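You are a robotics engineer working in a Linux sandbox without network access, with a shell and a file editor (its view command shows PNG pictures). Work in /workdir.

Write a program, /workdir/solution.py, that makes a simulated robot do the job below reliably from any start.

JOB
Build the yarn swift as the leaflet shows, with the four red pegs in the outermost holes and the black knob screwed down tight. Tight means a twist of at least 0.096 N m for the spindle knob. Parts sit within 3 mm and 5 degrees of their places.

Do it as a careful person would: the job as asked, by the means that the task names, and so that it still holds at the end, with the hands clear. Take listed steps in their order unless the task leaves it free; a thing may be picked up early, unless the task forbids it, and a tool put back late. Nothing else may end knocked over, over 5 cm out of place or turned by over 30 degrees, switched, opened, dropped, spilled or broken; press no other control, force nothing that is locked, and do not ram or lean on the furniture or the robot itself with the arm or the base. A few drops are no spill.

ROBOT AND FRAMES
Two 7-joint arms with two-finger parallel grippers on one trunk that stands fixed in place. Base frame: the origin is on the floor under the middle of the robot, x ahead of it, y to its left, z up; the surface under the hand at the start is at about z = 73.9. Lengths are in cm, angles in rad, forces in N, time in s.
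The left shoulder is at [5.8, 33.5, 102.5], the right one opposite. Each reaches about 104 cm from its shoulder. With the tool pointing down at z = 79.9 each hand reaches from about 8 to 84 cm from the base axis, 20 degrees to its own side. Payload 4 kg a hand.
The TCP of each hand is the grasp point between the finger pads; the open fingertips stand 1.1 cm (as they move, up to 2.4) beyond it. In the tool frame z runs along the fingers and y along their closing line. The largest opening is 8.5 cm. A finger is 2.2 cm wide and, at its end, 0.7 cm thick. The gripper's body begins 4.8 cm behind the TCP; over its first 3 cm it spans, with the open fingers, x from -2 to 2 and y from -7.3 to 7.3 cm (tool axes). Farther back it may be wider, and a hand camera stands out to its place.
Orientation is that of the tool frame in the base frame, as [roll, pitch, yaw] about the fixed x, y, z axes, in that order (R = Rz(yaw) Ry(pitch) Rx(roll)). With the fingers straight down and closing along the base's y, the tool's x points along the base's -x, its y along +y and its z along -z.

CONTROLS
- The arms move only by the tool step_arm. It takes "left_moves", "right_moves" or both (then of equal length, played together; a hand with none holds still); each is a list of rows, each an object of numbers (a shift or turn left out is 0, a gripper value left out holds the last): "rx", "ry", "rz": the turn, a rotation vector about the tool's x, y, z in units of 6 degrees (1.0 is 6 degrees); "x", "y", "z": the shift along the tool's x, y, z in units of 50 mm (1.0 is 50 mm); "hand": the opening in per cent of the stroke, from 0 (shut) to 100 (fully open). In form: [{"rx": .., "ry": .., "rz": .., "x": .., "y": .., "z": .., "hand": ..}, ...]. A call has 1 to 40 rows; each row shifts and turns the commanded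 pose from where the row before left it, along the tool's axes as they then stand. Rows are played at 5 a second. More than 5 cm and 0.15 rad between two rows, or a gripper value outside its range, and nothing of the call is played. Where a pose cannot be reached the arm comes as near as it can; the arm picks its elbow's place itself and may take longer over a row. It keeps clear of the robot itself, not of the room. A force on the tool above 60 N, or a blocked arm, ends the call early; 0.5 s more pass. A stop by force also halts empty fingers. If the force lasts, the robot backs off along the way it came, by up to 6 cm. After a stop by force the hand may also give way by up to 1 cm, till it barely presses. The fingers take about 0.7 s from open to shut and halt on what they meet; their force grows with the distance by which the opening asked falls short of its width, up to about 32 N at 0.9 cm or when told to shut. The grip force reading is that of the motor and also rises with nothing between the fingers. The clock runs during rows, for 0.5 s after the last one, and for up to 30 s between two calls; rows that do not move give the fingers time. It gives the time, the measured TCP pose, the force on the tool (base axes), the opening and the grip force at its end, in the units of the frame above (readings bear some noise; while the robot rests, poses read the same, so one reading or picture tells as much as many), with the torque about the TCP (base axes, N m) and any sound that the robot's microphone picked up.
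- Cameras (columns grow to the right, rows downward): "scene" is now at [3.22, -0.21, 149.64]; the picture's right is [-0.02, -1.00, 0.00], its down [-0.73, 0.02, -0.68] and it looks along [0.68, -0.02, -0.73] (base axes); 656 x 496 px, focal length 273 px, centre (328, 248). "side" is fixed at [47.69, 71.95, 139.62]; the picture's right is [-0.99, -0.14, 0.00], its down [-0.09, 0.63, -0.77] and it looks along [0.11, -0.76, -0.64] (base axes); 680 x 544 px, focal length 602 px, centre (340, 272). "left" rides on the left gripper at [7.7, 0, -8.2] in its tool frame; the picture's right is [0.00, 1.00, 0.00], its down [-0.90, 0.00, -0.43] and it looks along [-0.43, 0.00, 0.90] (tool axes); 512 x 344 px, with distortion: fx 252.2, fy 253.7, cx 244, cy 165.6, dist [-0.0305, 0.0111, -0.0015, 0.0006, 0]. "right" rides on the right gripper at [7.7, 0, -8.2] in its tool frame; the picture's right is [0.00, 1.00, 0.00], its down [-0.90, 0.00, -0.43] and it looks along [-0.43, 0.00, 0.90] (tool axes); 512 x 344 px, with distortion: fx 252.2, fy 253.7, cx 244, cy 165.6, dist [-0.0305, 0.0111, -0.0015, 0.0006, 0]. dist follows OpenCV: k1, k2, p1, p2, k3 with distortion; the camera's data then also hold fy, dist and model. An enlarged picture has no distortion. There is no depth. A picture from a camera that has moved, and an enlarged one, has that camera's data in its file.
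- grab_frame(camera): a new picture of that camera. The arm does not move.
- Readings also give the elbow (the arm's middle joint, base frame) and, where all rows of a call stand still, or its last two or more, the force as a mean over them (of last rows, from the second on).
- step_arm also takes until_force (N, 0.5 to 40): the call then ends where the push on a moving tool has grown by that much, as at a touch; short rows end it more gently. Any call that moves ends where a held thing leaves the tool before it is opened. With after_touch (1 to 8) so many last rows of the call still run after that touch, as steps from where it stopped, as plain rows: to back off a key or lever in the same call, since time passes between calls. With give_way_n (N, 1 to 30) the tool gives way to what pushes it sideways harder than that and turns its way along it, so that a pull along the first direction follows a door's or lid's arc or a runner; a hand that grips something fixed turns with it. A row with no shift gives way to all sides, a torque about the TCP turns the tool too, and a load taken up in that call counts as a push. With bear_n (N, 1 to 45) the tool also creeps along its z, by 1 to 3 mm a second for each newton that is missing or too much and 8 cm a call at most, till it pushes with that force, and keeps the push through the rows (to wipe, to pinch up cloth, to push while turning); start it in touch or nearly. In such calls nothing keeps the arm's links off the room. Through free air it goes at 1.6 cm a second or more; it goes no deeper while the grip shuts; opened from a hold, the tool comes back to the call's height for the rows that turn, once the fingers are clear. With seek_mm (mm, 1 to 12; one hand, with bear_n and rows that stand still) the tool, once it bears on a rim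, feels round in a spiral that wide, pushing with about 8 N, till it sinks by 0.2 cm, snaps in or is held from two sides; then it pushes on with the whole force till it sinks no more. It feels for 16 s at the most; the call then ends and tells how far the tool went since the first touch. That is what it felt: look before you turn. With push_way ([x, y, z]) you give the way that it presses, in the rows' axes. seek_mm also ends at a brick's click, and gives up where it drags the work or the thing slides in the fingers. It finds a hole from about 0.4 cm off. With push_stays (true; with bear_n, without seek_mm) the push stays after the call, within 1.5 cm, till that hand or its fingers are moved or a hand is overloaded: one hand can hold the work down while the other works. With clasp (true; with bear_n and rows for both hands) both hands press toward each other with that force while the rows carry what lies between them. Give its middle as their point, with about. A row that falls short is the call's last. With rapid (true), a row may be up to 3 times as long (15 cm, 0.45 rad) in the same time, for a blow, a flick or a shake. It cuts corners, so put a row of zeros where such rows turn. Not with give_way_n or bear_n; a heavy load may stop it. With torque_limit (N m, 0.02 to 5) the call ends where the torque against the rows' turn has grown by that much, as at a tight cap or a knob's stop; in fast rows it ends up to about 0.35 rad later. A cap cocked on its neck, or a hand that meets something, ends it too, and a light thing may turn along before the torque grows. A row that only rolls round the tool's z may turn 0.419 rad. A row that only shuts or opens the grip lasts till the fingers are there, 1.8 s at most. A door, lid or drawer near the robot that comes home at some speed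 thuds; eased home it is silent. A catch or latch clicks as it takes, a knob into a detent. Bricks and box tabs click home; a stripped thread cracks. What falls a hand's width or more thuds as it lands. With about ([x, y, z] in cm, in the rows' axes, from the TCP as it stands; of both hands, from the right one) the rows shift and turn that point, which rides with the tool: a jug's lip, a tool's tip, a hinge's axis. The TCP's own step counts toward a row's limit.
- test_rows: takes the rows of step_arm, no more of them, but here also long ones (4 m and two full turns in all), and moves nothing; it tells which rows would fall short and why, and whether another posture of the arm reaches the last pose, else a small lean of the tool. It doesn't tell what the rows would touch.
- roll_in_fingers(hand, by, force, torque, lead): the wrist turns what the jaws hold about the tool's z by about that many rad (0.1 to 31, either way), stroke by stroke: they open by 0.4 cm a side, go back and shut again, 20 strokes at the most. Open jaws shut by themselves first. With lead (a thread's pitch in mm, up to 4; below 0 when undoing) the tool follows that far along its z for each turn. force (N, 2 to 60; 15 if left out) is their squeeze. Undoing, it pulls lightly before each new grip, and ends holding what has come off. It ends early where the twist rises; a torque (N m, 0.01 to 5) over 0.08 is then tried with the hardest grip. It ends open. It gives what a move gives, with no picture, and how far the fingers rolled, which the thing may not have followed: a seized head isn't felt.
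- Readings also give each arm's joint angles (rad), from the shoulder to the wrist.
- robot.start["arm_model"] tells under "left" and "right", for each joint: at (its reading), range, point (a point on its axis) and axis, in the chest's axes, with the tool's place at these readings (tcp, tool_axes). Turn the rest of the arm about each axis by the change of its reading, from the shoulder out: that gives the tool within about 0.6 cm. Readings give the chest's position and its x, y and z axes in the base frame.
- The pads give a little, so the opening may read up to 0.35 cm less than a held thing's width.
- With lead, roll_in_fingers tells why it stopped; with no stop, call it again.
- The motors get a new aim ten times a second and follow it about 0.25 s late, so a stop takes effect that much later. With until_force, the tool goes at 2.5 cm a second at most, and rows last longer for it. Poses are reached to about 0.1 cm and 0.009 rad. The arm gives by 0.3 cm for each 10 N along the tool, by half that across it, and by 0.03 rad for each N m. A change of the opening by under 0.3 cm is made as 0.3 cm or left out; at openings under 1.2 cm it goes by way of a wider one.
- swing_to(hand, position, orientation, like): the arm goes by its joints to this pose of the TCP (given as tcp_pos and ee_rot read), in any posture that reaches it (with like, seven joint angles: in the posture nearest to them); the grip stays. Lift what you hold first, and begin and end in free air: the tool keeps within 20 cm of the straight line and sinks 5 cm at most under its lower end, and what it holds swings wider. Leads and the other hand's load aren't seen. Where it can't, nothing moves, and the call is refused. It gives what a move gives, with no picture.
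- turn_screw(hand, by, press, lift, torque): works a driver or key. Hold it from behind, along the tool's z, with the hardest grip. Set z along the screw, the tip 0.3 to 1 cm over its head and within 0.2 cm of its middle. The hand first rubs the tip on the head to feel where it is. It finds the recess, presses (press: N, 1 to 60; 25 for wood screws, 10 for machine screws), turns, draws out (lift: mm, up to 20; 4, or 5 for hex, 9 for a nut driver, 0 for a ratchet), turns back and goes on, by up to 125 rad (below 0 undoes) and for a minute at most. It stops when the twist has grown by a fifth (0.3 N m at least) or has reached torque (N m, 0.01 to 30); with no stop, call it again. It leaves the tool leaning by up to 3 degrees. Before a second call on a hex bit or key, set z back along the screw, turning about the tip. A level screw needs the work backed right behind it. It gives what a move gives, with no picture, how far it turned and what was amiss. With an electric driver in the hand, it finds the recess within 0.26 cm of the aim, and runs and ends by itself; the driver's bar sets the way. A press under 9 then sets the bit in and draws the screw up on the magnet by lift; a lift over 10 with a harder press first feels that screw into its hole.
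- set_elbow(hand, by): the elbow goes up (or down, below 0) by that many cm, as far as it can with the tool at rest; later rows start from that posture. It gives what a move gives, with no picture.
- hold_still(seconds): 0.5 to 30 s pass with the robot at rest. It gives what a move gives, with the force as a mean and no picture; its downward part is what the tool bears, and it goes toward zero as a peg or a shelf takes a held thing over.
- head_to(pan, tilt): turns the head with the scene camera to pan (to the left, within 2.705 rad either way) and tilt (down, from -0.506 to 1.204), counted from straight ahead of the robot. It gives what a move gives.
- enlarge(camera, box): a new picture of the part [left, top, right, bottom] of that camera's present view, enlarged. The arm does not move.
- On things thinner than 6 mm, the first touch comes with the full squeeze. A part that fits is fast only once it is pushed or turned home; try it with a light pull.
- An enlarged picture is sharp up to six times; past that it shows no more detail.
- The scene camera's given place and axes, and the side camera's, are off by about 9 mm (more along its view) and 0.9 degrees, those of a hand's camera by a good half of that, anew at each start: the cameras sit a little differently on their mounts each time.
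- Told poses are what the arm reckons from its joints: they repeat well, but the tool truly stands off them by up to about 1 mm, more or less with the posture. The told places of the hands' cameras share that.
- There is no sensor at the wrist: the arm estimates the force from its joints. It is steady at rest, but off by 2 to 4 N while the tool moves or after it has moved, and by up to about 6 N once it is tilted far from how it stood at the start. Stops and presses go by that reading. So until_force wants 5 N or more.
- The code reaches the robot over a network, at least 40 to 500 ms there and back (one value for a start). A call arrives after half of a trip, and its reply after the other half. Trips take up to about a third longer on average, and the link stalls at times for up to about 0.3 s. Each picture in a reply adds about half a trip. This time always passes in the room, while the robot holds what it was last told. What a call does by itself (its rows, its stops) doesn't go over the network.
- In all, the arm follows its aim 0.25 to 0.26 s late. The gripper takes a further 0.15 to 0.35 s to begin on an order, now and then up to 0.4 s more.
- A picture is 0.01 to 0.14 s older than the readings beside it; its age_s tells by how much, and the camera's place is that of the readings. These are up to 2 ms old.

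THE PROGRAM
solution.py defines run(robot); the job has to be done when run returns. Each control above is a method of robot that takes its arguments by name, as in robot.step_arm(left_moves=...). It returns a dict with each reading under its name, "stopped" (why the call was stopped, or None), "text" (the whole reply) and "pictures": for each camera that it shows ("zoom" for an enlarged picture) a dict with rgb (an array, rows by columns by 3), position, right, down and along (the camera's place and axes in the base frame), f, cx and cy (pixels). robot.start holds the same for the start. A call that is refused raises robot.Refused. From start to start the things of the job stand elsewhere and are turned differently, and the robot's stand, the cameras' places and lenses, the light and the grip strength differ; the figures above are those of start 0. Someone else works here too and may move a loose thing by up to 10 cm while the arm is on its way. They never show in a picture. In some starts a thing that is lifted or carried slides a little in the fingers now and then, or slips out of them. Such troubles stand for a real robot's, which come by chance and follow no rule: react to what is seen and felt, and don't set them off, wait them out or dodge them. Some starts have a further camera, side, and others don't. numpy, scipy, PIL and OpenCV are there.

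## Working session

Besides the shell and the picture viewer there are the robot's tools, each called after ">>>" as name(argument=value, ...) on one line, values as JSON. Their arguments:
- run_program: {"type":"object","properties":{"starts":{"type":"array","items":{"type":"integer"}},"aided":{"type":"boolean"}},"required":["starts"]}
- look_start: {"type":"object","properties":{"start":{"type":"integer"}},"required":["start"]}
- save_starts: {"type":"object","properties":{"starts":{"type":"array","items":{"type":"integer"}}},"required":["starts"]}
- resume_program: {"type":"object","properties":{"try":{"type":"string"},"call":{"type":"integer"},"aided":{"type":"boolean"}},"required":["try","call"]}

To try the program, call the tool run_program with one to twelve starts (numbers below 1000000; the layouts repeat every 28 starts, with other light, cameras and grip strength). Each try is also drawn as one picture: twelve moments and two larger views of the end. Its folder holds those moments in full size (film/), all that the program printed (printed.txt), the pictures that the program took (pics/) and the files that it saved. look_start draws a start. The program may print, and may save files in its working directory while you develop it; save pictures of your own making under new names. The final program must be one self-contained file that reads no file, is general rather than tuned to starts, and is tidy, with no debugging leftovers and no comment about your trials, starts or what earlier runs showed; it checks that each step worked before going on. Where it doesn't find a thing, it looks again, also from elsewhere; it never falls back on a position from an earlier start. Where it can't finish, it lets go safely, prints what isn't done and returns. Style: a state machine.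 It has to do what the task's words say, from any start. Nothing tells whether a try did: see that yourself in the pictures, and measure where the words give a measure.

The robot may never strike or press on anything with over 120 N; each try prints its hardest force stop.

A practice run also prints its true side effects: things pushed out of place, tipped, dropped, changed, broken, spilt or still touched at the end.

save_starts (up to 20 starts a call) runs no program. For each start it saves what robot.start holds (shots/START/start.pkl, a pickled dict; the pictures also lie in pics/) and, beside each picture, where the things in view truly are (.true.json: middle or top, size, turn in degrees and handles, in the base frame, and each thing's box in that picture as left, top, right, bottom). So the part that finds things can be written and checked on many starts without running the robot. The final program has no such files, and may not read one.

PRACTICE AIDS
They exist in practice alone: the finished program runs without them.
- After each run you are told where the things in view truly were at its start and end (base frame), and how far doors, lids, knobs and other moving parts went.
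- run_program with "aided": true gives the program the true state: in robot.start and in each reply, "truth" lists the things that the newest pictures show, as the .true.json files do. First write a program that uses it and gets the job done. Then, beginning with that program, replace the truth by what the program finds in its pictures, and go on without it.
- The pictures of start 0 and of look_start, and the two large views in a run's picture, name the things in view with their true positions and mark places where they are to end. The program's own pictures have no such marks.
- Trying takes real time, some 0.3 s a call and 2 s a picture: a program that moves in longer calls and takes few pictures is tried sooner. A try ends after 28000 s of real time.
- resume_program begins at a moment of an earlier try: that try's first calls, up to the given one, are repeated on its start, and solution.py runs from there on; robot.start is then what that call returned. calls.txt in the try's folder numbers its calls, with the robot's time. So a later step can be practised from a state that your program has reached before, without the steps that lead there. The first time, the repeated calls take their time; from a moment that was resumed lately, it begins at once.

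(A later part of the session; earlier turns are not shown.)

View /workdir/dev/m0.png

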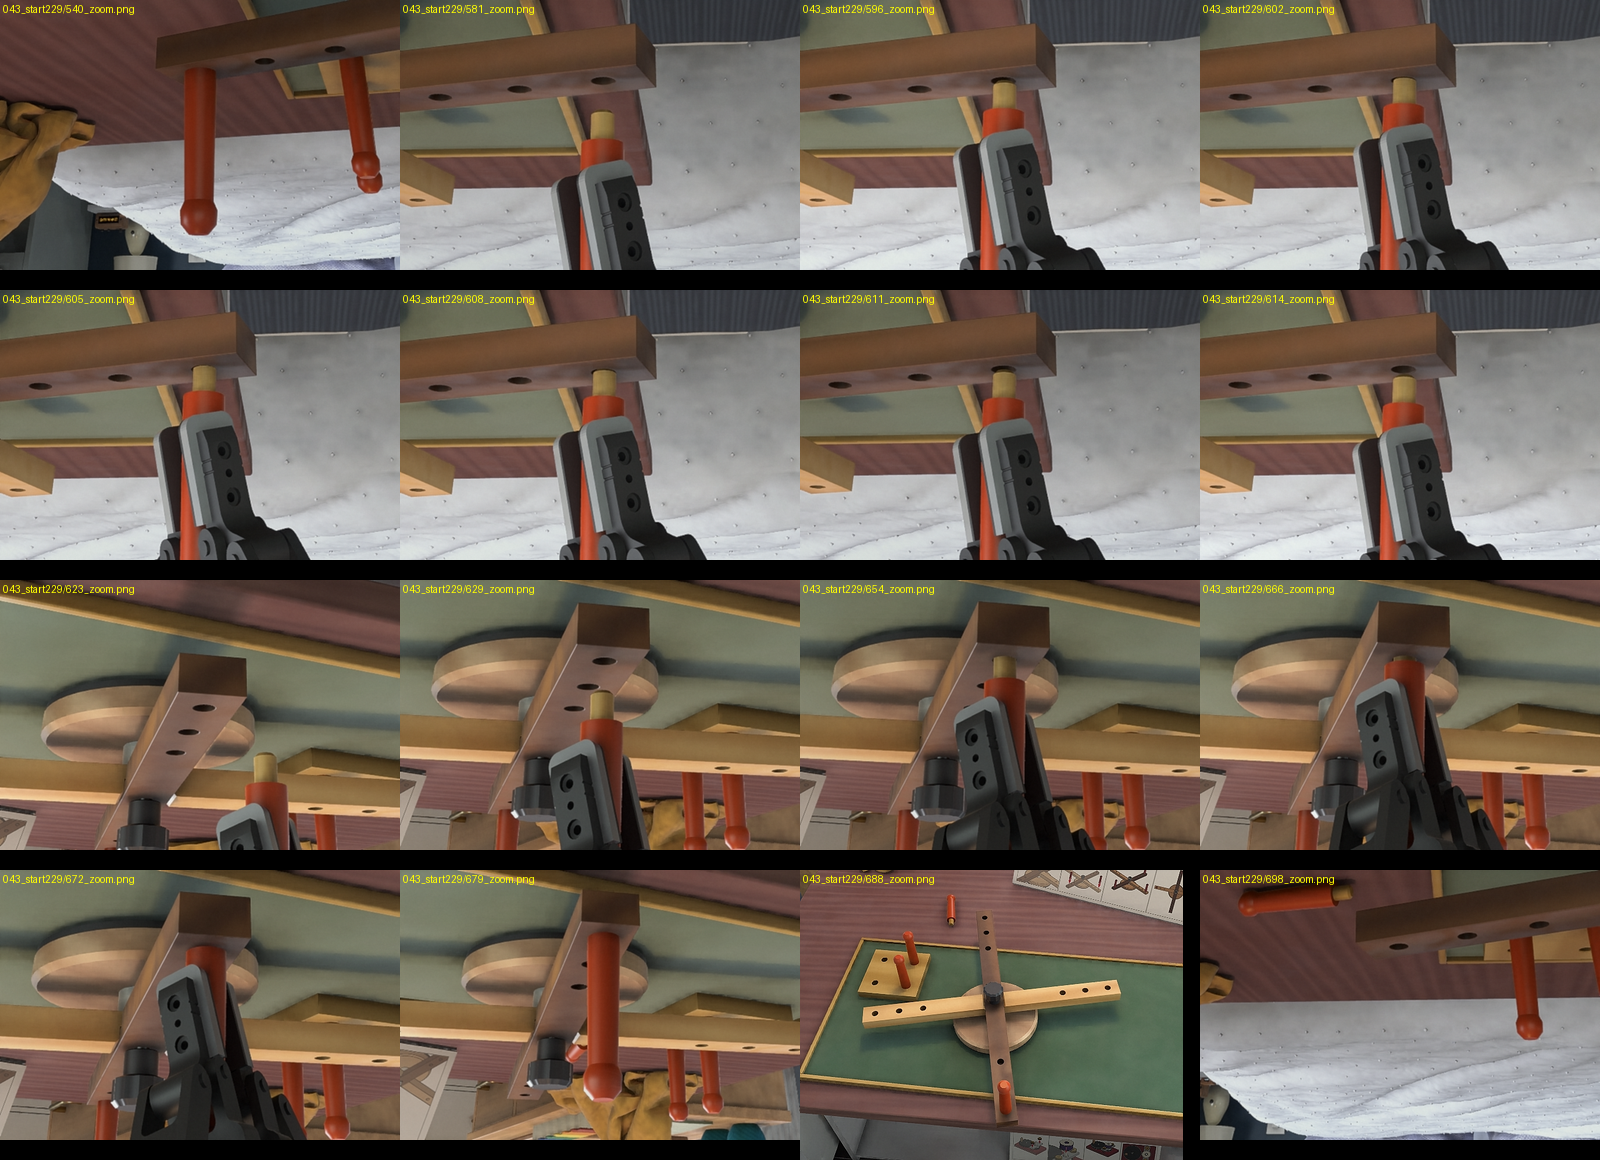

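View /workdir/dev/m.png

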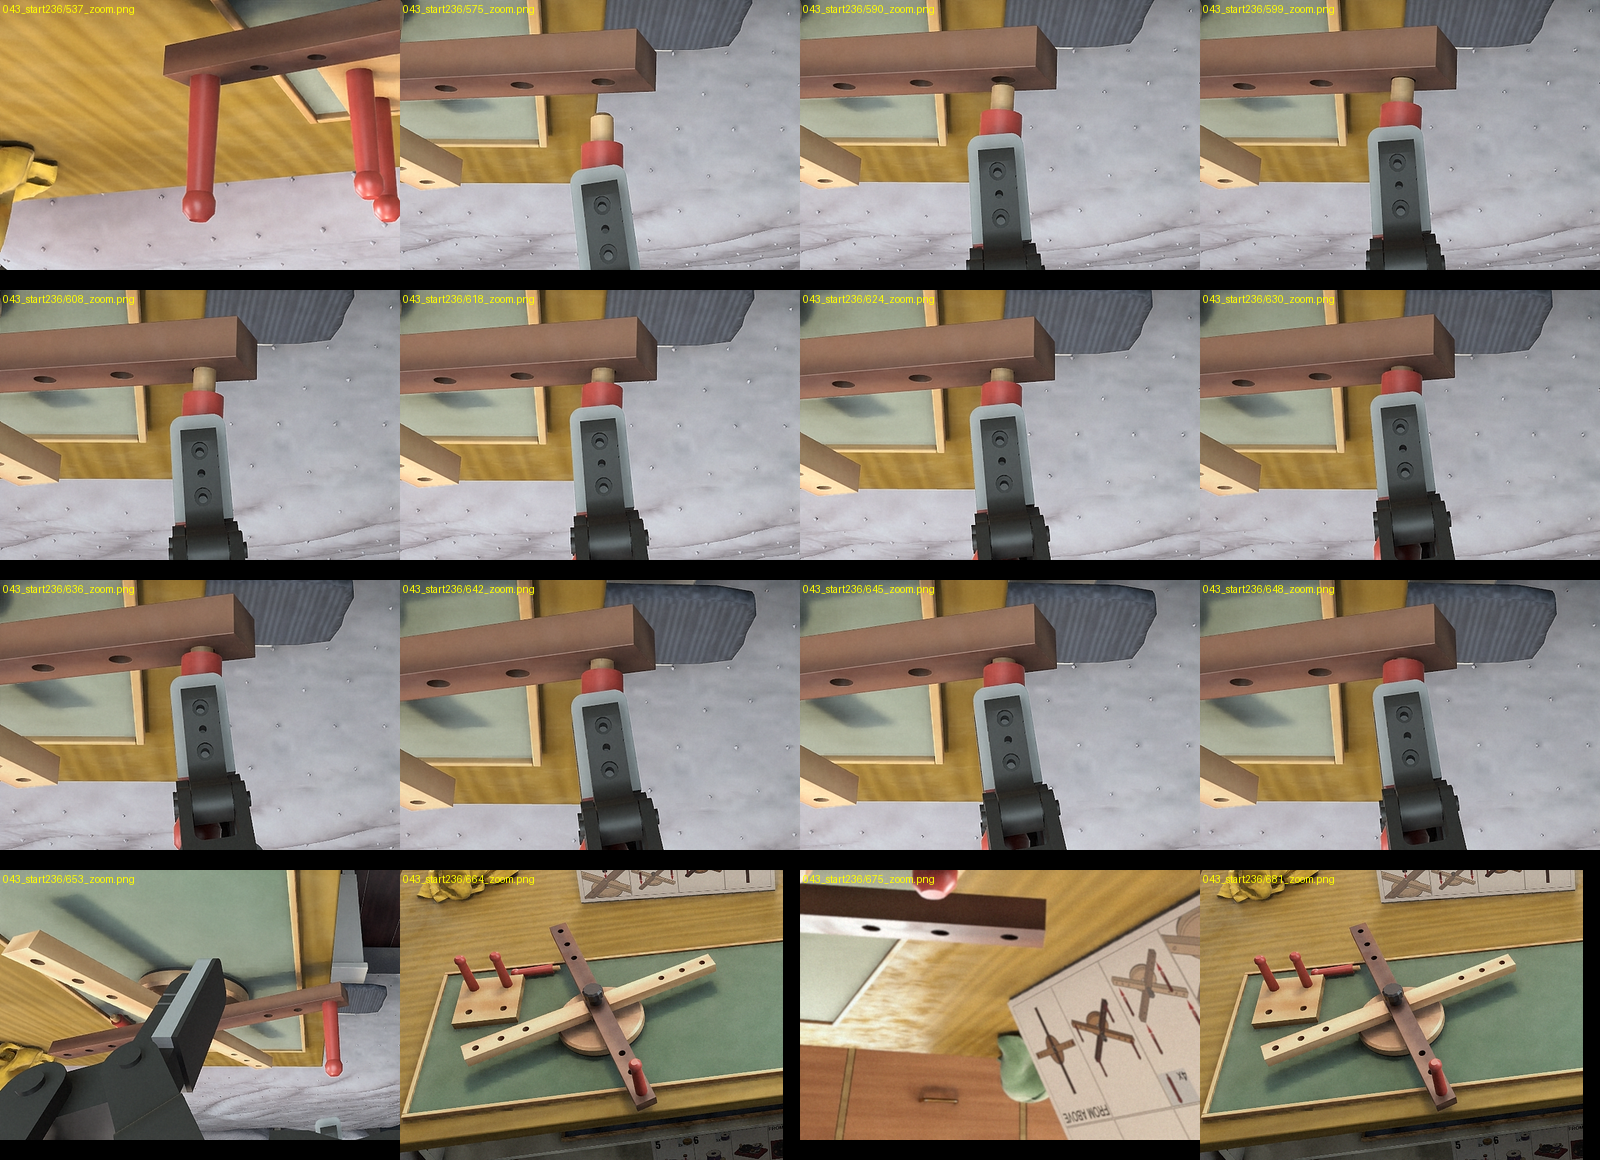

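```bash
cd /workdir; python3 dev/dk.py '040_*' '041_*' '042_*' 2>&1 | grep -E "peg [12]" | cut -c1-190
```

```text
040112  peg 1 ent 1 lean -15 dz -0.5 tilt 0>2 dyaw  +0 bars [0, 0]>[0, 2] pressed 0.09 tip [-0.2 -0.1]
040112  peg 2 ent 2 lean -15 dz +0.0 tilt 0>0 dyaw  +0 bars [0, 0]>[0, 0] pressed 0.08 tip [-0.3 -0.1]
040119  peg 1 ent 1 lean -27 dz +0.0 tilt 1>0 dyaw  +0 bars [0, 0]>[0, 0] pressed 0.04 tip [-0.3 -0.2]
040119  peg 2 ent 1 lean -15 dz +0.0 tilt 0>0 dyaw  +0 bars [0, 0]>[0, 0] pressed 0.07 tip [ 0.1 -0.1]
040145  peg 1 ent 1 lean -15 dz +0.1 tilt 0>0 dyaw  +0 bars [0, 0]>[0, 0] pressed 0.09 tip [ 0.1 -0. ]
040145  peg 2 ent 2 lean -15 dz +0.1 tilt 0>0 dyaw  +0 bars [0, 0]>[0, 0] pressed 0.10 tip [0.1 0.1]
040152  peg 1 ent 1 lean -23 dz +0.0 tilt 0>0 dyaw  +0 bars [0, 0]>[0, 0] pressed 0.05 tip [0.2 0. ]
040152  peg 2 ent 3 lean -17 dz +0.0 tilt 1>0 dyaw  +0 bars [0, 0]>[0, 0] pressed 0.05 tip [-0.1 -0.3]
040158  peg 1 ent 1 lean -15 dz +0.0 tilt 0>0 dyaw  +0 bars [0, 0]>[0, 0] pressed 0.12 tip [ 0.1 -0.2]
040158  peg 2 ent 2 lean -15 dz +0.0 tilt 0>0 dyaw  +0 bars [0, 0]>[0, 0] pressed 0.11 tip [ 0.2 -0.1]
040159  peg 1 ent 2 lean -15 dz +0.0 tilt 0>0 dyaw  +0 bars [0, 0]>[0, 0] pressed 0.07 tip [ 0.1 -0. ]
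040159  peg 2 ent 1 lean -14 dz +0.0 tilt 1>0 dyaw  +1 bars [0, 0]>[0, 0] pressed 0.05 tip [-0.1 -0.1]
040 37  peg 1 ent 1 lean -23 dz +0.0 tilt 0>0 dyaw  +0 bars [0, 0]>[0, 0] pressed 0.13 tip [ 0.1 -0.1]
040 37  peg 2 ent 1 lean -17 dz +0.1 tilt 1>0 dyaw  +0 bars [0, 0]>[0, 0] pressed 0.08 tip [ 0.3 -0.2]
040 60  peg 1 ent 1 lean -15 dz -0.3 tilt 0>1 dyaw  +0 bars [0, 0]>[0, 1] pressed 0.08 tip [-0.  -0.2]
040 60  peg 2 ent 1 lean -15 dz +0.0 tilt 0>0 dyaw  +0 bars [0, 0]>[0, 0] pressed 0.08 tip [-0.1  0.2]
040 62  peg 1 ent 1 lean -15 dz +0.1 tilt 0>0 dyaw  +0 bars [0, 1]>[0, 0] pressed 0.14 tip [0.  0.1]
040 62  peg 2 ent 1 lean -15 dz +0.1 tilt 0>0 dyaw  +0 bars [0, 0]>[0, 0] pressed 0.12 tip [0.1 0. ]
040 67  peg 1 ent 1 lean -15 dz +0.0 tilt 0>0 dyaw  +0 bars [0, 0]>[0, 0] pressed 0.04 tip [-0.1  0.2]
040 67  peg 2 ent 1 lean -15 dz +0.0 tilt 0>0 dyaw  +0 bars [0, 0]>[0, 0] pressed 0.07 tip [ 0.2 -0.1]
040 85  peg 1 ent 1 lean -23 dz -1.2 tilt 0>4 dyaw  -1 bars [0, 0]>[0, 4] pressed 0.10 tip [0.1 0.2]
040 85  peg 2 ent 2 lean -15 dz +0.0 tilt 0>0 dyaw  +0 bars [0, 0]>[0, 0] pressed 0.06 tip [-0.1  0.1]
040 99  peg 1 ent 1 lean -23 dz -1.2 tilt 0>4 dyaw  +0 bars [0, 0]>[0, 4] pressed 0.05 tip [ 0.3 -0.1]
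040 99  peg 2 ent 2 lean -15 dz -0.1 tilt 0>0 dyaw  +0 bars [0, 0]>[0, 0] pressed 0.05 tip [-0.1 -0.2]
041170  peg 1 ent 1 lean -22 dz -0.2 tilt 1>1 dyaw  +0 bars [0, 0]>[0, 1] pressed 0.06 tip [ 0.2 -0. ]
041170  peg 2 ent 1 lean -14 dz +0.1 tilt 1>0 dyaw  +0 bars [0, 0]>[0, 0] pressed 0.07 tip [-0.1 -0.2]
041171  peg 1 ent 1 lean -22 dz -0.1 tilt 0>0 dyaw  -1 bars [0, 0]>[0, 0] pressed 0.06 tip [0.  0.2]
041171  peg 2 ent 1 lean -15 dz +0.0 tilt 0>0 dyaw  +1 bars [0, 0]>[0, 0] pressed 0.07 tip [-0.3  0.2]
041172  peg 1 ent 1 lean -15 dz +0.1 tilt 0>0 dyaw  +0 bars [0, 0]>[0, 0] pressed 0.11 tip [ 0.2 -0.2]
041172  peg 2 ent 1 lean -13 dz +0.0 tilt 0>0 dyaw  +0 bars [0, 0]>[0, 0] pressed 0.09 tip [0.  0.1]
041173  peg 1 ent 1 lean -15 dz +0.0 tilt 0>0 dyaw  +0 bars [0, 0]>[0, 0] pressed 0.04 tip [0.1 0.1]
041173  peg 2 ent 1 lean -15 dz -0.1 tilt 0>0 dyaw  +0 bars [0, 0]>[0, 0] pressed 0.06 tip [ 0.2 -0.3]
041176  peg 1 ent 1 lean -15 dz -0.4 tilt 0>2 dyaw  +0 bars [0, 0]>[0, 2] pressed 0.10 tip [0.1 0.3]
041176  peg 2 ent 1 lean -15 dz +0.1 tilt 0>0 dyaw  +0 bars [0, 0]>[0, 0] pressed 0.11 tip [-0.  -0.2]
041177  peg 1 ent 1 lean -15 dz +0.0 tilt 0>0 dyaw  +0 bars [0, 0]>[0, 0] pressed 0.10 tip [0.2 0. ]
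041177  peg 2 ent 1 lean -15 dz +0.0 tilt 0>0 dyaw  +0 bars [0, 0]>[0, 0] pressed 0.05 tip [-0.2 -0. ]
041178  peg 1 ent 3 lean -20 dz +0.1 tilt 0>0 dyaw  +0 bars [0, 0]>[0, 0] pressed 0.13 tip [-0.1 -0.1]
041178  peg 2 ent 1 lean -15 dz +0.1 tilt 0>0 dyaw  +0 bars [0, 0]>[0, 0] pressed 0.07 tip [-0. -0.]
041180  peg 1 ent 1 lean -22 dz +0.1 tilt 0>0 dyaw  +0 bars [0, 0]>[0, 0] pressed 0.14 tip [-0.   0.1]
041180  peg 2 ent 1 lean -15 dz +0.0 tilt 0>0 dyaw  +0 bars [0, 0]>[0, 0] pressed 0.06 tip [-0.2  0.2]
041181  peg 1 ent 1 lean -15 dz -1.2 tilt 0>4 dyaw  +1 bars [0, 0]>[0, 4] pressed 0.13 tip [ 0. -0.]
041181  peg 2 ent 1 lean -15 dz -0.1 tilt 0>0 dyaw +34 bars [0, 0]>[0, 0] pressed 0.13 tip [0.2 0.3]
041181  peg 2 ent 1 lean -59 dz +0.1 tilt 0>0 dyaw  +0 bars [0, 0]>[0, 0] pressed 0.11 tip [ 0.2 -0. ]
041182  peg 1 ent 1 lean -22 dz +0.1 tilt 0>0 dyaw  +0 bars [0, 0]>[0, 0] pressed 0.07 tip [0.2 0. ]
041182  peg 2 ent 1 lean -15 dz +0.0 tilt 0>0 dyaw  +0 bars [0, 0]>[0, 0] pressed 0.07 tip [0.1 0. ]
041182  peg 1 ent 3 lean -60 dz +0.1 tilt 0>0 dyaw  +0 bars [0, 0]>[0, 0] pressed 0.13 tip [0.2 0. ]
041184  peg 1 ent 1 lean -15 dz -0.9 tilt 0>3 dyaw  +0 bars [0, 0]>[0, 3] pressed 0.05 tip [-0.2 -0.2]
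041184  peg 2 ent 1 lean -15 dz +0.0 tilt 0>0 dyaw  +0 bars [0, 0]>[0, 0] pressed 0.09 tip [0.  0.1]
042196  peg 1 ent 1 lean -15 dz -1.1 tilt 0>4 dyaw  +1 bars [0, 0]>[0, 4] pressed 0.12 tip [0.2 0.3]
042196  peg 2 ent 5 lean -15 dz -0.2 tilt 1>0 dyaw  +0 bars [0, 1]>[0, 0] pressed 0.05 tip [ 0.2 -0.2]
042197  peg 1 ent 1 lean -22 dz -0.6 tilt 0>2 dyaw  +0 bars [0, 0]>[0, 2] pressed 0.09 tip [-0.2 -0.1]
042197  peg 2 ent 1 lean -15 dz -0.1 tilt 0>0 dyaw  -1 bars [0, 0]>[0, 0] pressed 0.06 tip [ 0.1 -0.3]
042199  peg 1 ent 1 lean -22 dz +0.1 tilt 0>0 dyaw  +0 bars [0, 0]>[0, 0] pressed 0.11 tip [-0.  -0.3]
042199  peg 2 ent 1 lean -15 dz +0.0 tilt 0>0 dyaw  +1 bars [0, 0]>[0, 0] pressed 0.11 tip [ 0.1 -0.2]
042200  peg 1 ent 2 lean -15 dz -0.1 tilt 0>1 dyaw  +0 bars [0, 0]>[0, 1] pressed 0.10 tip [-0.1  0.1]
042200  peg 2 ent 2 lean -14 dz +0.0 tilt 1>0 dyaw  +0 bars [0, 0]>[0, 0] pressed 0.04 tip [ 0.1 -0.2]
042202  peg 1 ent 2 lean -15 dz -0.8 tilt 0>3 dyaw  +0 bars [0, 0]>[0, 3] pressed 0.06 tip [ 0.2 -0.3]
042202  peg 2 ent 1 lean -15 dz +0.0 tilt 0>0 dyaw  +0 bars [0, 0]>[0, 0] pressed 0.07 tip [-0.1  0. ]
042203  peg 1 ent 1 lean -22 dz -1.2 tilt 0>4 dyaw  +1 bars [0, 0]>[0, 4] pressed 0.06 tip [-0.2  0.1]
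042203  peg 2 ent 1 lean  -8 dz -0.3 tilt 0>0 dyaw  +1 bars [0, 0]>[0, 0] pressed 0.15 tip [ 0.3 -0.1]
042203  peg 1 ent 1 lean -55 dz +0.1 tilt 0>0 dyaw  +0 bars [0, 0]>[0, 0] pressed 0.11 tip [-0.2  0. ]
042205  peg 1 ent 1 lean -22 dz +0.0 tilt 0>0 dyaw  +0 bars [0, 0]>[0, 0] pressed 0.12 tip [ 0.1 -0.2]
042205  peg 2 ent 1 lean -15 dz +0.0 tilt 0>0 dyaw  +0 bars [0, 0]>[0, 0] pressed 0.05 tip [-0.3 -0. ]
042207  peg 1 ent 1 lean -22 dz -0.7 tilt 0>2 dyaw  +0 bars [0, 0]>[0, 2] pressed 0.05 tip [-0.2  0.2]
042207  peg 2 ent 2 lean  -8 dz +0.1 tilt 1>0 dyaw  +0 bars [0, 0]>[0, 0] pressed 0.13 tip [ 0.1 -0.2]
042209  peg 1 ent 1 lean -15 dz -0.6 tilt 0>2 dyaw  +0 bars [0, 0]>[0, 2] pressed 0.08 tip [ 0.1 -0.1]
042209  peg 2 ent 1 lean -15 dz -0.1 tilt 0>0 dyaw  +0 bars [0, 0]>[0, 0] pressed 0.06 tip [ 0.1 -0.1]
042211  peg 1 ent 1 lean -22 dz +0.0 tilt 0>0 dyaw  +0 bars [0, 0]>[0, 0] pressed 0.10 tip [ 0.2 -0.1]
042211  peg 2 ent 1 lean -14 dz -0.1 tilt 0>0 dyaw  +0 bars [0, 0]>[0, 0] pressed 0.04 tip [-0.2 -0.5]
042213  peg 1 ent 1 lean -15 dz -0.8 tilt 0>3 dyaw  +0 bars [0, 0]>[0, 3] pressed 0.13 tip [ 0. -0.]
042213  peg 2 ent 2 lean -16 dz -0.2 tilt 2>0 dyaw  +4 bars [0, 0]>[0, 0] pressed 0.06 tip [ 0.  -0.5]
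042213  peg 1 ent 1 lean -68 dz +0.0 tilt 0>0 dyaw  +0 bars [0, 0]>[0, 0] pressed 0.06 tip [-0.1 -0. ]
042215  peg 1 ent 1 lean -15 dz +0.0 tilt 0>0 dyaw  +0 bars [0, 0]>[0, 0] pressed 0.07 tip [-0.1 -0.3]
042215  peg 2 ent 1 lean -22 dz +0.1 tilt 0>0 dyaw  +0 bars [0, 0]>[0, 0] pressed 0.07 tip [-0.  0.]
```

```bash
cd /workdir; cat dev/debug.py; cat dev/x_kick2.py; cat src/h_scene.py
```

```text
# ================================================================ DEV ONLY
import pickle, time, sys
np.set_printoptions(precision=2, suppress=True, linewidth=200)
class Rec:
    def __init__(s, robot):
        s.r, s.start, s.Refused, s.log, s.truth, s.t = robot, robot.start, robot.Refused, [], robot.start.get('truth', []), 0
        s.keep('start', {}, robot.start)
    def keep(s, name, kw, reply):
        q = dict(reply)
        q['pictures'] = {} if KEEP or name not in ('start', 'enlarge') else {k: {**{a: b for a, b in p.items() if a != 'rgb'}, 'png': cv2.imencode('.png', p['rgb'])[1]} for k, p in reply.get('pictures', {}).items()}
        s.log.append((name, kw, q))
    def __getattr__(s, name):
        def call(**kw):
            try: reply = getattr(s.r, name)(**kw)
            except s.Refused as x:
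                s.log.append((name, kw, {'refused': str(x), 'text': ''})); raise
            s.keep(name, kw, reply); s.t = reply.get('time_s', s.t)
            if reply.get('pictures'): s.truth = reply.get('truth', [])
            n = len(s.log) - 1
            if name == 'test_rows':
                if 'every row' not in reply['text']: print(f'   [{n}] test_rows:', reply['text'][:130].replace('\n', ' / '))
            elif reply.get('stopped') or 'heard' in reply.get('text', '') or name in ('roll_in_fingers', 'swing_to'):
                side = 'left' if 'left_moves' in kw or kw.get('hand') == 'left' else 'right'
                print(f'   [{n}] {name} t={s.t}', (reply.get('stopped') or '')[:90], [l for l in reply['text'].split('\n') if l.startswith(('heard', 'fingers rolled'))], reply.get(side + '_tcp_pos'), reply.get(side + '_wrist_force'), reply.get(side + '_width'))
            return reply
        return call
REC = None
FITS = []
LASTQ = []
_fit = fit
_vi, _fi = View.__init__, Fingers.__init__
def _v(s, p, c): _vi(s, p, c); s.n = len(REC.log) - 1
def _f(s, t, o): _fi(s, t, o); s.args = (t, float(o))
View.__init__, Fingers.__init__ = _v, _f
def fit(part, views, shift, tilt=(0, 0, 0), axes=np.eye(3), about=None, hidden_by=(), tries=3):
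    args = (shift, tilt, axes, about, hidden_by, tries)
    r = _fit(part, views, *args)
    who = sys._getframe(1).f_code.co_name
    k = 1
    while who in ('settle', '<genexpr>', 'likeliest', 'settle_bar'): k += 1; who = sys._getframe(k).f_code.co_name
    ts = [t for t in REC.truth if part.kind in t['name']]
    out, e = '', 0
    if ts:
        t = min(ts, key=lambda t: length(r.middle - t['centre'])); e = length(r.middle - t["centre"])
        out = f'err {r.middle - t["centre"]} tilt {np.degrees(np.arccos(min(1, r.axis[2]))):.1f}/{t["tilt"]}'
        if isinstance(r, Bar): out += f' dyaw {np.degrees(nearest(r.heading - t["yaw"] * DEG, 0, np.pi)):.1f}'
    P = lambda p: (p.kind, p.pose.copy(), p.scale) if isinstance(p, Part) else ('fingers', *p.args)
    FITS.append(dict(n=len(REC.log) - 1, who=who, part=P(part), res=P(r), q=r.quality, shift=shift, tilt=tilt, axes=axes, about=about, hid=[P(h) for h in hidden_by], tries=tries, truth=REC.truth,
                     views=[(v.n, v.told.copy(), v.camera.name, v.camera.error.copy(), [P(h) for h in v.hidden_by]) for v in views]))
    LASTQ.append(r.quality)
    quiet = (who in ('candidates', 'fit_whole_bar') and r.quality < (0.85 if isinstance(r, Bar) and who == 'candidates' else 0.55)) or (who in ('confirm', 'follow', 'calibrate_arm', 'fit_whole_bar') and r.quality > 0.75 and (e < 0.6 or who != 'confirm'))
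    if not quiet:
        print(f'   [{len(REC.log) - 1}] #{len(FITS) - 1} {who} {views[0].camera.name[0]} {part.kind} q{r.quality:.2f} moved {r.middle - part.middle} {out}')
    return r
KEEP = False
STATES = []
def traced(cls, name):
    f = getattr(cls, name)
    def g(self, *a):
        if name.upper() in State.__members__:
            print(f'[{len(REC.log) - 1}] t={REC.t} {name.upper()} {self.name} {self.arm.side}' + (f' spot {self.spot.place} axis {self.spot.axis}' if self.spot else ''))
            if self.calibrated and name not in ('insert', 'seat') and not KEEP:
                STATES.append((len(REC.log) - 1, name, plain(dict(scene=self.scene, name=self.name, spot=self.spot, arm=self.arms.index(self.arm), head=self.head.error, arms=[(a.camera.error, a.load, a.mount) for a in self.arms]))))
        r = f(self, *a)
        if name == 'best_grasp': print(f'   grasp {r[0].side} {r[1].place} h{np.degrees(r[1].heading - r[0].inward(r[1].place)):.0f} l{np.degrees(r[1].lean):.0f}')
        if name == 'best_placing': print(f'   placing {r.place} h{np.degrees(r.heading - self.arm.inward(r.place)):.0f} l{np.degrees(r.lean):.0f}')
        if name == 'post_watcher': d = r.mouth - r.camera.told[:3, 3]; print(f'   watcher {length(d):.0f} cm, {np.degrees(nearest(bearing(d) - self.arm.stance.heading - np.pi / 2, 0, np.pi)):.0f} deg')
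        if name == 'follow':
            h = self.arm.stance.heading
            print(f'   [{len(REC.log) - 1}] #{len(FITS) - 1} way {(self.aside + UP * self.entered) @ turn(UP * h)} tcpz {self.arm.tool[2, 3]:.2f} pressed {self.pressed:.2f} tip {np.degrees(self.arm.held.axis @ turn(UP * h))[:2].round(1)} q{np.array(LASTQ[-1 - isinstance(self.base, Bar):])}')
        if name == 'calibrate_arm': print(f'   => q{r.quality:.2f} scale {r.scale:.3f} err {a[0].camera.error[:3, 3]} {np.degrees(turn_vector(a[0].camera.error[:3, :3]))}', [(round(t['size'][0] / 42, 3), r.middle - t['centre']) for t in REC.truth if r.kind in t['name']])
        if name == 'height_of': print(f'   => height over seat {r:.2f}')
        return r
    setattr(cls, name, g)
def plain(x):
    if isinstance(x, Part): return ('#part', x.kind, x.pose.tolist(), float(x.scale))
    if isinstance(x, (Scene, Tray)): return ('#obj', type(x).__name__, plain(x.__dict__))
    if isinstance(x, np.ndarray): return ('#arr', x.tolist())
    if isinstance(x, np.generic): return x.item()
    if isinstance(x, dict): return {k: plain(v) for k, v in x.items()}
    return [plain(v) for v in x] if isinstance(x, (list, tuple)) else x
def unplain(x):
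    if isinstance(x, tuple):
        if x[0] == '#part': return (Block if x[1] == 'block' else new_part)(x[1], np.array(x[2]), x[3]) if x[1] != 'stand' else None
        if x[0] == '#arr': return np.array(x[1])
        o = object.__new__(globals()[x[1]])
        if x[1] == 'Scene': o.__init__(None)
        o.__dict__.update(unplain(x[2])); return o
    if isinstance(x, dict): return {k: unplain(v) for k, v in x.items()}
    return [unplain(v) for v in x] if isinstance(x, list) else x
for _n in [s.name.lower() for s in State if s.name != 'END'] + ['best_grasp', 'best_placing', 'post_watcher', 'calibrate_arm']: traced(Builder, _n)
traced(Watcher, 'follow'); traced(Watcher, 'height_of')
RESUME = None
def run(robot):
    global REC, B
    if RESUME:
        robot.start.setdefault('pictures', {}).update({k: {**p, 'rgb': np.zeros(p['shape'], np.uint8)} for k, p in RESUME[2].items()})
    REC = Rec(robot)
    try:
        B = Builder(REC)
        if RESUME:
            d = unplain(RESUME[1]); B.scene, B.name, B.spot, B.arm, B.head.error, B.calibrated = d['scene'], d['name'], d['spot'], B.arms[d['arm']], d['head'], True
            for a, (a.camera.error, a.load, a.mount) in zip(B.arms, d['arms']): a.read(robot.start)
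            B.head.look()
            B.calibrate = lambda: State[RESUME[0].upper()]
        if 'prelude' in globals(): prelude(B)
        B.run()
    except Exception:
        import traceback; print(traceback.format_exc())
    finally:
        if not KEEP:
            pickle.dump(STATES, open('states.pkl', 'wb')); pickle.dump(FITS, open('fits.pkl', 'wb'))
            for i in range(0, len(REC.log), 150): pickle.dump(REC.log[i:i + 150], open(f'log{i // 150:02d}.pkl', 'wb'))
_print = print
def print(*a):
    text = ' '.join(str(x) for x in a)
    if KEEP or not text.startswith((' ', '[')): _print(text)
    if not KEEP: open('trace.txt', 'a').write(text + '\n')

# ---- experiment: cheap release cycles with the peg captive under the palm
SEATS.update({"peg 1": in_hole("pale", -1), "peg 2": in_hole("pale", 1), "peg 3": in_hole("dark", -1), "peg 4": in_hole("dark", 1)})
BUDGET = 1350
CYC, LOST = [], []
_seat, _confirm, _choose = Builder.seat, Builder.confirm, Builder.choose
def _near(p):
    P = [t for t in REC.truth if 'red swift peg' in t['name']]
    return min(P, key=lambda t: length(p - t['centre'])) if P else None
def _bars(): return [(t['yaw'], t['tilt']) for k in ('pale', 'dark') for t in REC.truth if k + ' swift' in t['name']]
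def pair(self):
    scene, loose = self.scene, self.scene.loose
    good = [n for n in scene.waiting() if loose[n].upright]
    if not good: raise ValueError('no peg left')
    arm = self.nearest_arm(loose[good[0]].place)
    self.name = min(("peg 1", "peg 2"), key=lambda name: arm.span(scene.on_seat(name).place))
    peg = min(good, key=lambda name: Route(self.arms, scene, name, self.goal()).cost())
    loose[self.name], loose[peg] = loose[peg], loose[self.name]
def confirm(self, name):
    if not (name in self.scene.loose and self.scene.loose[name].place[0] > 150): _confirm(self, name)
def seat(self):
    if not self.name.startswith('peg'): return _seat(self)
    arm, scene = self.arm, self.scene
    if not self.sink_peg(SEATS[self.name].depth * scene.scale): return State.LINE_UP
    peg = arm.held; arm.load = None; top = self.watcher.level + self.watcher.bias[2]
    pct = lambda o: {'hand': 100 * o / WIDE_OPEN}
    wide = pct(opening_for(peg) - 0.8)
    arm.step([pct(arm.opening + 0.2)] + [row()] * 5 + [wide])
    rng = np.random.default_rng(int(abs(peg.place[0] * 1e5))); mid = peg.middle
    def check():
        t = _near(mid)
        return t if t and t['tilt'] < 10 and length((mid - t['centre'])[:2]) < 2.5 and abs(mid[2] - t['centre'][2]) < 1.0 else None
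    def exact(): return arm.tool
    t = check(); n = 0; h = arm.stance.heading; off = np.zeros(3); acc = 0.0; c0 = np.array(t['centre']) if t else 0; base = peg.place[:2].copy()
    while t and len(REC.log) < BUDGET:
        d = (np.array(t['centre']) - c0) * (1, 1, 0)
        if length(d) > 0.25: c0 = c0 + d; mid = mid + d; base += d[:2]; n += -n % 15
        if n % 15 == 0:
            for _ in range(9):
                lean, deep = rng.choice([0, -15, -15, -28]) * DEG, bool(rng.integers(3) == 0)
                A = tool_axes(h, lean); tips = max(7.33 * scene.scale - 7.19 + 0.3, 0.3 + PAD * abs(np.sin(lean)))
                S = Stance(np.r_[base, top + (tips + 2 * np.cos(lean) if deep else 3.17)] - A[:, 2] * 0.39, h, lean)
                if arm.reaches(S, 1): break
            arm.move(S, step=0.3); t = check()
            if not t: break
        if abs(acc) > 0.1: d = -np.sign(acc) * 0.08 * arm.tool[:3, 1]; arm.nudge(d); base += d[:2]; acc = 0.0
        n += 1
        G = exact(); A = G[:3, :3]; b0 = _bars()
        fa = 1.4 * rng.choice([-1, 1]) if rng.random() < 0.05 else rng.choice([0, 0, 0.55, -0.55]); tilt, way = abs(fa), 1 if fa > 0 else 3
        dz = rng.choice([0.2, 0.1, 0.1, 0, 0, -0.1, -0.1]); gap = 0.2
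        spin = np.array([0, fa * DEG, 0]); shift = (UP * dz) @ A + np.cross(spin, 2.5 * UP @ A)
        arm.step([{'hand': 0}, row(), row(shift, spin), row()]); t1 = check(); b1 = _bars(); w = float(arm.opening); T1 = exact()
        arm.step([pct(w + gap)] + [row()] * 4 + [wide] + [row(-shift, -spin), row()])
        t2 = check() if t1 else None; M = seen_from(G, T1)
        if t1: acc = 0.7 * acc + 0.6 * (np.array(t1['centre']) - t['centre']) @ A[:, 1]
        radial = (mid - scene.loose['foot'].place) * (1, 1, 0); radial /= length(radial)
        CYC.append(dict(call=len(REC.log), tilt=float(tilt), way=int(way), dz=float(dz), gap=float(gap), mv=(T1 - G)[:3, 3].round(3).tolist(), rot=np.degrees(turn_vector(M[:3, :3])).round(2).tolist(), deep=deep,
                        radial=(radial @ A).round(2).tolist(), w=w, bars=(b0, b1, _bars()), pegs=[x and (x['yaw'], x['tilt'], x['centre']) for x in (t, t1, t2)], lean=float(lean), scale=float(scene.scale)))
        t = t2
        if n % 50 == 0: pickle.dump(CYC, open('cyc.pkl', 'wb'))
    pickle.dump(CYC, open('cyc.pkl', 'wb'))
    print(n, 'ok' if t else 'THROWN')
    arm.move(arm.stance.shifted(UP * 11), step=1.0)
    LOST.append(1)
    scene.loose[self.name] = peg.at(pose((200, 20 * len(LOST), 75), turn([0, np.pi / 2, 0])))
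    return State.END if len(LOST) == 4 or len(REC.log) > BUDGET - 150 else State.SURVEY
LASTPIC = [None]
_keep = Rec.keep
def keep(s, name, kw, reply):
    if name == 'step_arm': s.truth = reply.get('truth', [])
    _keep(s, name, kw, reply)
Rec.keep = keep
Builder.seat, Builder.confirm, Builder.pair_peg_and_hole = seat, confirm, pair
Builder.choose = lambda self: State.END if len(REC.log) > BUDGET - 100 else _choose(self)
Builder.push = lambda self: State.END
MOST_SETBACKS = 6


# ---------------------------------------------------------------- the swift

class Seat(NamedTuple):
    """Where a part goes: on which part, where in that part's frame, and how far in from the first touch."""
    base: str
    place: tuple
    depth: float

    def mouth(self, base):
        return base.world(self.place + UP * self.depth)


def on_spindle(height, recess=0.0):
    return Seat("foot", (0, 0, height), SPINDLE_TOP - recess - height)


def in_hole(bar, side):
    return Seat(bar, (side * HOLE_PLACES[-1], 0, BAR_HEIGHT - TENON), TENON)


SEATS = {  # in the leaflet's order
    "collar": on_spindle(FOOT_HEIGHT),
    "pale": on_spindle(FOOT_HEIGHT + COLLAR_HEIGHT),
    "dark": on_spindle(FOOT_HEIGHT + COLLAR_HEIGHT, BAR_HEIGHT / 2),
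    "knob": on_spindle(SPINDLE_TOP - 0.5),
    "peg 1": in_hole("dark", -1), "peg 2": in_hole("dark", 1),
    "peg 3": in_hole("pale", -1), "peg 4": in_hole("pale", 1),
}
THREAD_PITCH, THREAD_LENGTH = 0.125, 0.78


def kind_of(name):
    return name.split()[0]


class Scene:
    """What is known of the kit: where the loose parts were last seen, and what is put together."""

    def __init__(self, tray, scale=1.0, bars=()):
        self.tray, self.scale = tray, scale
        self.loose = {bar.kind: Bar(bar.kind, bar.pose, scale) for bar in bars}
        self.seated, self.tight, self.cross_heading = [], False, 0.0
        self.dark_tip = 0.0  # a single peg may weigh its end of the dark arm down
        self.block = None
        self.doubted = []  # places at which a close look found nothing

    def missing(self):
        return [name for name in ("foot", *self.waiting()) if name not in self.loose]

    def waiting(self):
        return [name for name in SEATS if name not in self.seated]

    def forget(self, name):
        self.loose.pop(name, None)
        self.seated = [other for other in self.seated if other != name]

    def note_seated(self, name):
        self.forget(name)
        self.seated.append(name)

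    def note_block(self):
        """Places the block by the pegs that stand in it, and forgets any that seemed to lie inside it."""
        places = [part.place for part in self.loose.values() if part.kind == "peg" and part.upright]
        if len(places) > 2 and not self.block:
            places = carried(np.linalg.inv(self.tray.pose), places) * (1, 1, 0)
            self.block = Block("block", self.tray.pose @ pose((places.min(0) + places.max(0)) / 2), self.scale)
            self.loose = {name: part for name, part in self.loose.items() if not self.buries(part)}

    def note_tray(self, tray):
        """Follows the tray, with all that is on it, if it has been shifted."""
        shift, turned = tray.pose @ np.linalg.inv(self.tray.pose), tray.heading - self.tray.heading
        seen_whole = length(tray.half - self.tray.half) < 0.7
        if seen_whole and length(tray.centre - self.tray.centre) + abs(turned) * TRAY_HALF[1] > 1:
            self.block = self.block and self.block.at(shift @ self.block.pose)
            self.loose = {name: part.at(shift @ part.pose) for name, part in self.loose.items()}
            self.tray, self.cross_heading = tray, self.cross_heading + turned

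    def buries(self, part):
        solid = [thing for thing in self.things(part.kind) if thing.kind in ("block", "foot")]
        core = part.middle + 0.6 * (part.shape - part.middle)
        return (Obstacles(self.tray, solid).ground(core, -0.4) > core[:, 2] + 0.5).any()

    def doubt(self, part, eye):
        """How much speaks against a thing that seems to be seen like this."""
        looked_in_vain = any(length((part.middle - place)[:2]) < 3 for place in self.doubted)
        seen_twice = any(length(np.cross(part.middle - eye, other.middle - eye)) < 1.2 * length(part.middle - eye)
                         for other in self.things() if part.resembles(other))
        return (0.06 * (not part.upright) + 0.01 * max(0, -self.tray.margin(part.middle)) + 0.12 * looked_in_vain
                + 0.5 * seen_twice + 0.25 * self.buries(part))

    def part(self, name):
        return self.on_seat(name) if name in self.seated else self.loose[name]

    def on_seat(self, name):
        seat, axes = SEATS[name], turn(UP * self.cross_heading)
        base = self.part(seat.base)
        place = base.world(seat.place - UP * THREAD_LENGTH * (name == "knob" and self.tight))
        if name == "dark":
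            axes = axes @ turn(UP * np.pi / 2) @ turn([0, self.dark_tip, 0])
        return new_part(kind_of(name), pose(place, base.pose[:3, :3] if isinstance(base, Bar) else axes), self.scale)

    def goal(self, name):
        """A part as it is to be held on its seat: level, even if that is tipped."""
        part = self.on_seat(name)
        return part.at(pose(part.place, turn(UP * bearing(part.pose[:3, 0]))))

    def after(self, turned=0.0, **moved):
        """The scene as it will be once the cross is turned or loose parts are moved."""
        twin = copy.copy(self)
        twin.cross_heading, twin.loose = self.cross_heading + turned, {**self.loose, **moved}
        return twin

    def with_cross(self, hub, heading):
        """The scene with the pale arm lying this way and, if that is elsewhere, the swift standing under this hub."""
        foot = self.loose["foot"]
        shift = (hub - foot.place) * (1, 1, 0)
        return self.after(nearest(heading - self.cross_heading, 0, np.pi),
                          foot=foot.moved(shift * (length(shift) > 0.5)))

    def things(self, *but):
        names = [*self.loose, *(self.seated if "foot" in self.loose else ())]
        return [self.part(name) for name in names if name not in but] + [self.block] * bool(self.block)

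    def obstacles(self, *but):
        strays = (self.tray.behind(part.middle) + 4 for part in self.loose.values())
        return Obstacles(self.tray, self.things(*but), max([BEHIND_TRAY, *strays]))

    def spots(self, name, near):
        """The part as it might rest on free places of the mat, the nearest places first."""
        part, obstacles = new_part(kind_of(name), pose(), self.scale), self.obstacles(name)
        headings = {"peg": (0, 45, 90, 135), "pale": (90, 82, 98), "dark": (90, 82, 98)}.get(part.kind, (0,))
        count = 1 if part.kind in ("foot", "pale", "dark") else None
        ways = [way for heading in headings for way in attitudes(part.kind, self.tray.heading + heading * DEG)[:count]]
        ways = list({axes.tobytes(): (axes, height) for axes, height in ways}.values())
        places = free_spots(obstacles, *((2.5, 1.5) if isinstance(part, Bar) else (4.5, 3.0)))
        for place, (axes, height) in itertools.product(sorted(places, key=lambda place: length(place - near)), ways):
            spot = part.at(pose(place + (UP * height - axes[:, 2] * part.height / 2) * self.scale, axes))
            if obstacles.beside(spot.shape).min() > 1 and self.tray.margin(spot.shape).min() > 0.5:
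                yield spot
```

```bash
cd /workdir; for r in 041_start181 042_start203 042_start213 040_start85; do echo == $r; awk '/SEAT peg 2/{f=1} f{print} /VERIFY peg 2/{if(f)exit}' runs/$r/trace.txt | sed 's/ #[0-9]* way//; s/  */ /g' | cut -c1-110; done
```

```text
== 041_start181
[803] t=1133.3 SEAT peg 2 left
 [806] [0.03 0.05 0.57] tcpz 86.08 pressed -1.32 tip [-2. -2.9] q[0.94 0.89]
 [809] [0.04 0.06 0.78] tcpz 85.87 pressed -1.32 tip [-2. -2.9] q[0.92 0.83]
 [812] [0.05 0.08 0.79] tcpz 85.69 pressed -1.15 tip [-2. -2.9] q[0.95 0.88]
 [815] [0.04 0.09 0.82] tcpz 85.47 pressed -0.96 tip [-2. -2.9] q[0.94 0.88]
 [818] [ 0.01 -0.03 0.88] tcpz 85.27 pressed -0.82 tip [-1.5 -2.2] q[0.95 0.92]
 [821] [0.01 0. 1.09] tcpz 85.06 pressed -0.82 tip [-1.5 -2.2] q[0.94 0.87]
 [824] [ 0.01 -0. 0.6 ] tcpz 84.89 pressed -0.16 tip [-1.5 -2.2] q[0.95 0.87]
 [827] [-0.01 0.03 1.12] tcpz 84.68 pressed -0.47 tip [ 0.1 -0.3] q[0.95 0.89]
 [830] [0.02 0. 1.07] tcpz 84.48 pressed -0.23 tip [-0.7 -1.1] q[0.95 0.9 ]
 [833] [0. 0.03 1.01] tcpz 84.30 pressed 0.03 tip [-0.4 -0.5] q[0.96 0.94]
 [836] [0.03 0.04 1.03] tcpz 84.19 pressed 0.12 tip [0.2 0.3] q[0.97 0.89]
 [839] [0.02 0.04 1.24] tcpz 84.07 pressed 0.03 tip [0.2 0.3] q[0.95 0.86]
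 [842] [0.01 0.06 1.24] tcpz 83.98 pressed 0.13 tip [0.2 0.3] q[0.95 0.78]
[845] t=1165.8 VERIFY peg 2 left
== 042_start203
[904] t=1292.8 SEAT peg 2 left
 [907] [0.03 0.02 0.58] tcpz 85.93 pressed -1.26 tip [-0.6 -3.3] q[0.91 0.93]
 [910] [0.05 0.04 0.73] tcpz 85.77 pressed -1.25 tip [-0.6 -3.3] q[0.93 0.86]
 [913] [0.03 0.06 0.93] tcpz 85.56 pressed -1.23 tip [-0.6 -3.3] q[0.92 0.85]
 [916] [-0.02 -0.02 1.02] tcpz 85.38 pressed -1.16 tip [-0.6 -3.3] q[0.92 0.8 ]
 [919] #3155 follow r peg q0.74 moved [-0.01 0.01 0.01] err [-0.09 0.08 -0.11] tilt 3.3/3
 [919] [-0.01 -0.01 1.18] tcpz 85.17 pressed -1.11 tip [-0.6 -3.3] q[0.92 0.74]
 [922] [-0.02 0.02 0.98] tcpz 84.98 pressed -0.70 tip [-0.6 -3.3] q[0.91 0.84]
 [925] [-0. -0. 1.02] tcpz 84.80 pressed -0.56 tip [-0.4 -1.8] q[0.93 0.84]
 [928] [0.01 0.04 1.07] tcpz 84.59 pressed -0.40 tip [-0.4 -1.1] q[0.91 0.85]
 [931] [-0. 0.05 1.02] tcpz 84.37 pressed -0.14 tip [-0.5 -1.1] q[0.92 0.8 ]
 [934] [0.01 0.09 0.92] tcpz 84.20 pressed 0.14 tip [ 0.3 -0.1] q[0.92 0.82]
 [937] [0.01 0.05 1.03] tcpz 84.08 pressed 0.15 tip [ 0.3 -0.1] q[0.91 0.85]
[940] t=1317.3 VERIFY peg 2 left
== 042_start213
[726] t=1060.5 SEAT peg 2 left
 [729] [-0. 0.01 0.5 ] tcpz 84.84 pressed -0.92 tip [-0.5 -2.5] q[0.95 0.76]
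 [732] #332 follow r peg q0.66 moved [ 0.02 -0.01 -0.01] err [ 0.01 0.01 -0.01] tilt 2.6/3
 [732] [0.02 0.01 0.9 ] tcpz 84.65 pressed -1.11 tip [-0.5 -2.5] q[0.93 0.66]
 [735] #334 follow r peg q0.69 moved [ 0.01 -0. -0. ] err [-0.01 -0.01 -0.06] tilt 2.6/3
 [735] [-0.02 0.01 0.95] tcpz 84.41 pressed -0.92 tip [-0.5 -2.6] q[0.92 0.69]
 [738] #336 follow r peg q0.64 moved [-0.02 0.01 0.01] err [-0.01 -0.03 -0.05] tilt 2.6/3
 [738] [ 0.01 -0.01 0.93] tcpz 84.21 pressed -0.72 tip [-0.5 -2.6] q[0.92 0.64]
 [741] #338 follow r peg q0.65 moved [ 0.01 -0.01 -0.01] err [-0.05 0.05 -0.11] tilt 1.9/3
 [741] [-0.01 0.01 0.96] tcpz 84.06 pressed -0.58 tip [-0.3 -1.9] q[0.94 0.65]
 [744] #340 follow r peg q0.69 moved [ 0. -0. -0.] err [-0.06 0.01 -0.11] tilt 1.3/2
 [744] [0.03 0.02 1.02] tcpz 83.86 pressed -0.44 tip [-0.2 -1.3] q[0.96 0.69]
 [747] #342 follow r peg q0.70 moved [ 0. -0. -0.] err [-0.06 0.04 -0.12] tilt 1.2/2
 [747] [0.02 0.05 1.03] tcpz 83.65 pressed -0.24 tip [-0.1 -1.2] q[0.92 0.7 ]
 [750] #344 follow r peg q0.61 moved [ 0.02 -0.01 -0.01] err [-0.08 -0. -0.15] tilt 0.5/2
 [750] [ 0.05 -0.02 1.18] tcpz 83.43 pressed -0.16 tip [ 0. -0.5] q[0.93 0.61]
 [753] #346 follow r peg q0.70 moved [-0.03 0.02 0.01] err [-0.07 0.03 -0.04] tilt 0.5/2
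 [753] [0.02 0.02 1.06] tcpz 83.32 pressed 0.06 tip [ 0. -0.5] q[0.95 0.7 ]
[756] t=1088.8 VERIFY peg 2 left
== 040_start85
[617] t=811.8 SEAT peg 2 left
 [620] [ 0.04 -0.06 0.41] tcpz 85.93 pressed -0.78 tip [-0.2 2.6] q[0.98 0.81]
 [623] [ 0. -0.08 0.42] tcpz 85.72 pressed -0.60 tip [-0.3 2.1] q[1. 0.8]
 [626] [ 0.04 -0.01 0.62] tcpz 85.51 pressed -0.59 tip [0.1 1.5] q[1. 0.87]
 [629] [ 0.03 -0.02 0.83] tcpz 85.31 pressed -0.59 tip [0.1 1.5] q[0.99 0.84]
 [632] [ 0. -0.04 1.03] tcpz 85.10 pressed -0.60 tip [0.1 1.5] q[1. 0.79]
 [635] [ 0. -0.04 1.15] tcpz 84.92 pressed -0.54 tip [0.1 1.5] q[1. 0.89]
 [638] [ 0.02 -0.03 1.19] tcpz 84.70 pressed -0.35 tip [0.1 1.5] q[1. 0.92]
 [641] [-0.01 0. 1.1 ] tcpz 84.51 pressed -0.09 tip [-0. 0.6] q[1. 0.86]
 [644] #281 follow r peg q0.65 moved [ 0.05 0.01 -0.02] err [-0.07 -0. -0.12] tilt 0.1/0
 [644] [ 0. -0.03 1.18] tcpz 84.40 pressed -0.04 tip [-0.1 0.1] q[1. 0.65]
 [647] #283 follow r peg q0.73 moved [-0. -0. 0.] err [-0.08 -0.01 -0.13] tilt 0.1/0
 [647] [-0. -0.04 1.2 ] tcpz 84.29 pressed 0.06 tip [-0.1 0.1] q[1. 0.73]
[650] t=836.7 VERIFY peg 2 left
```

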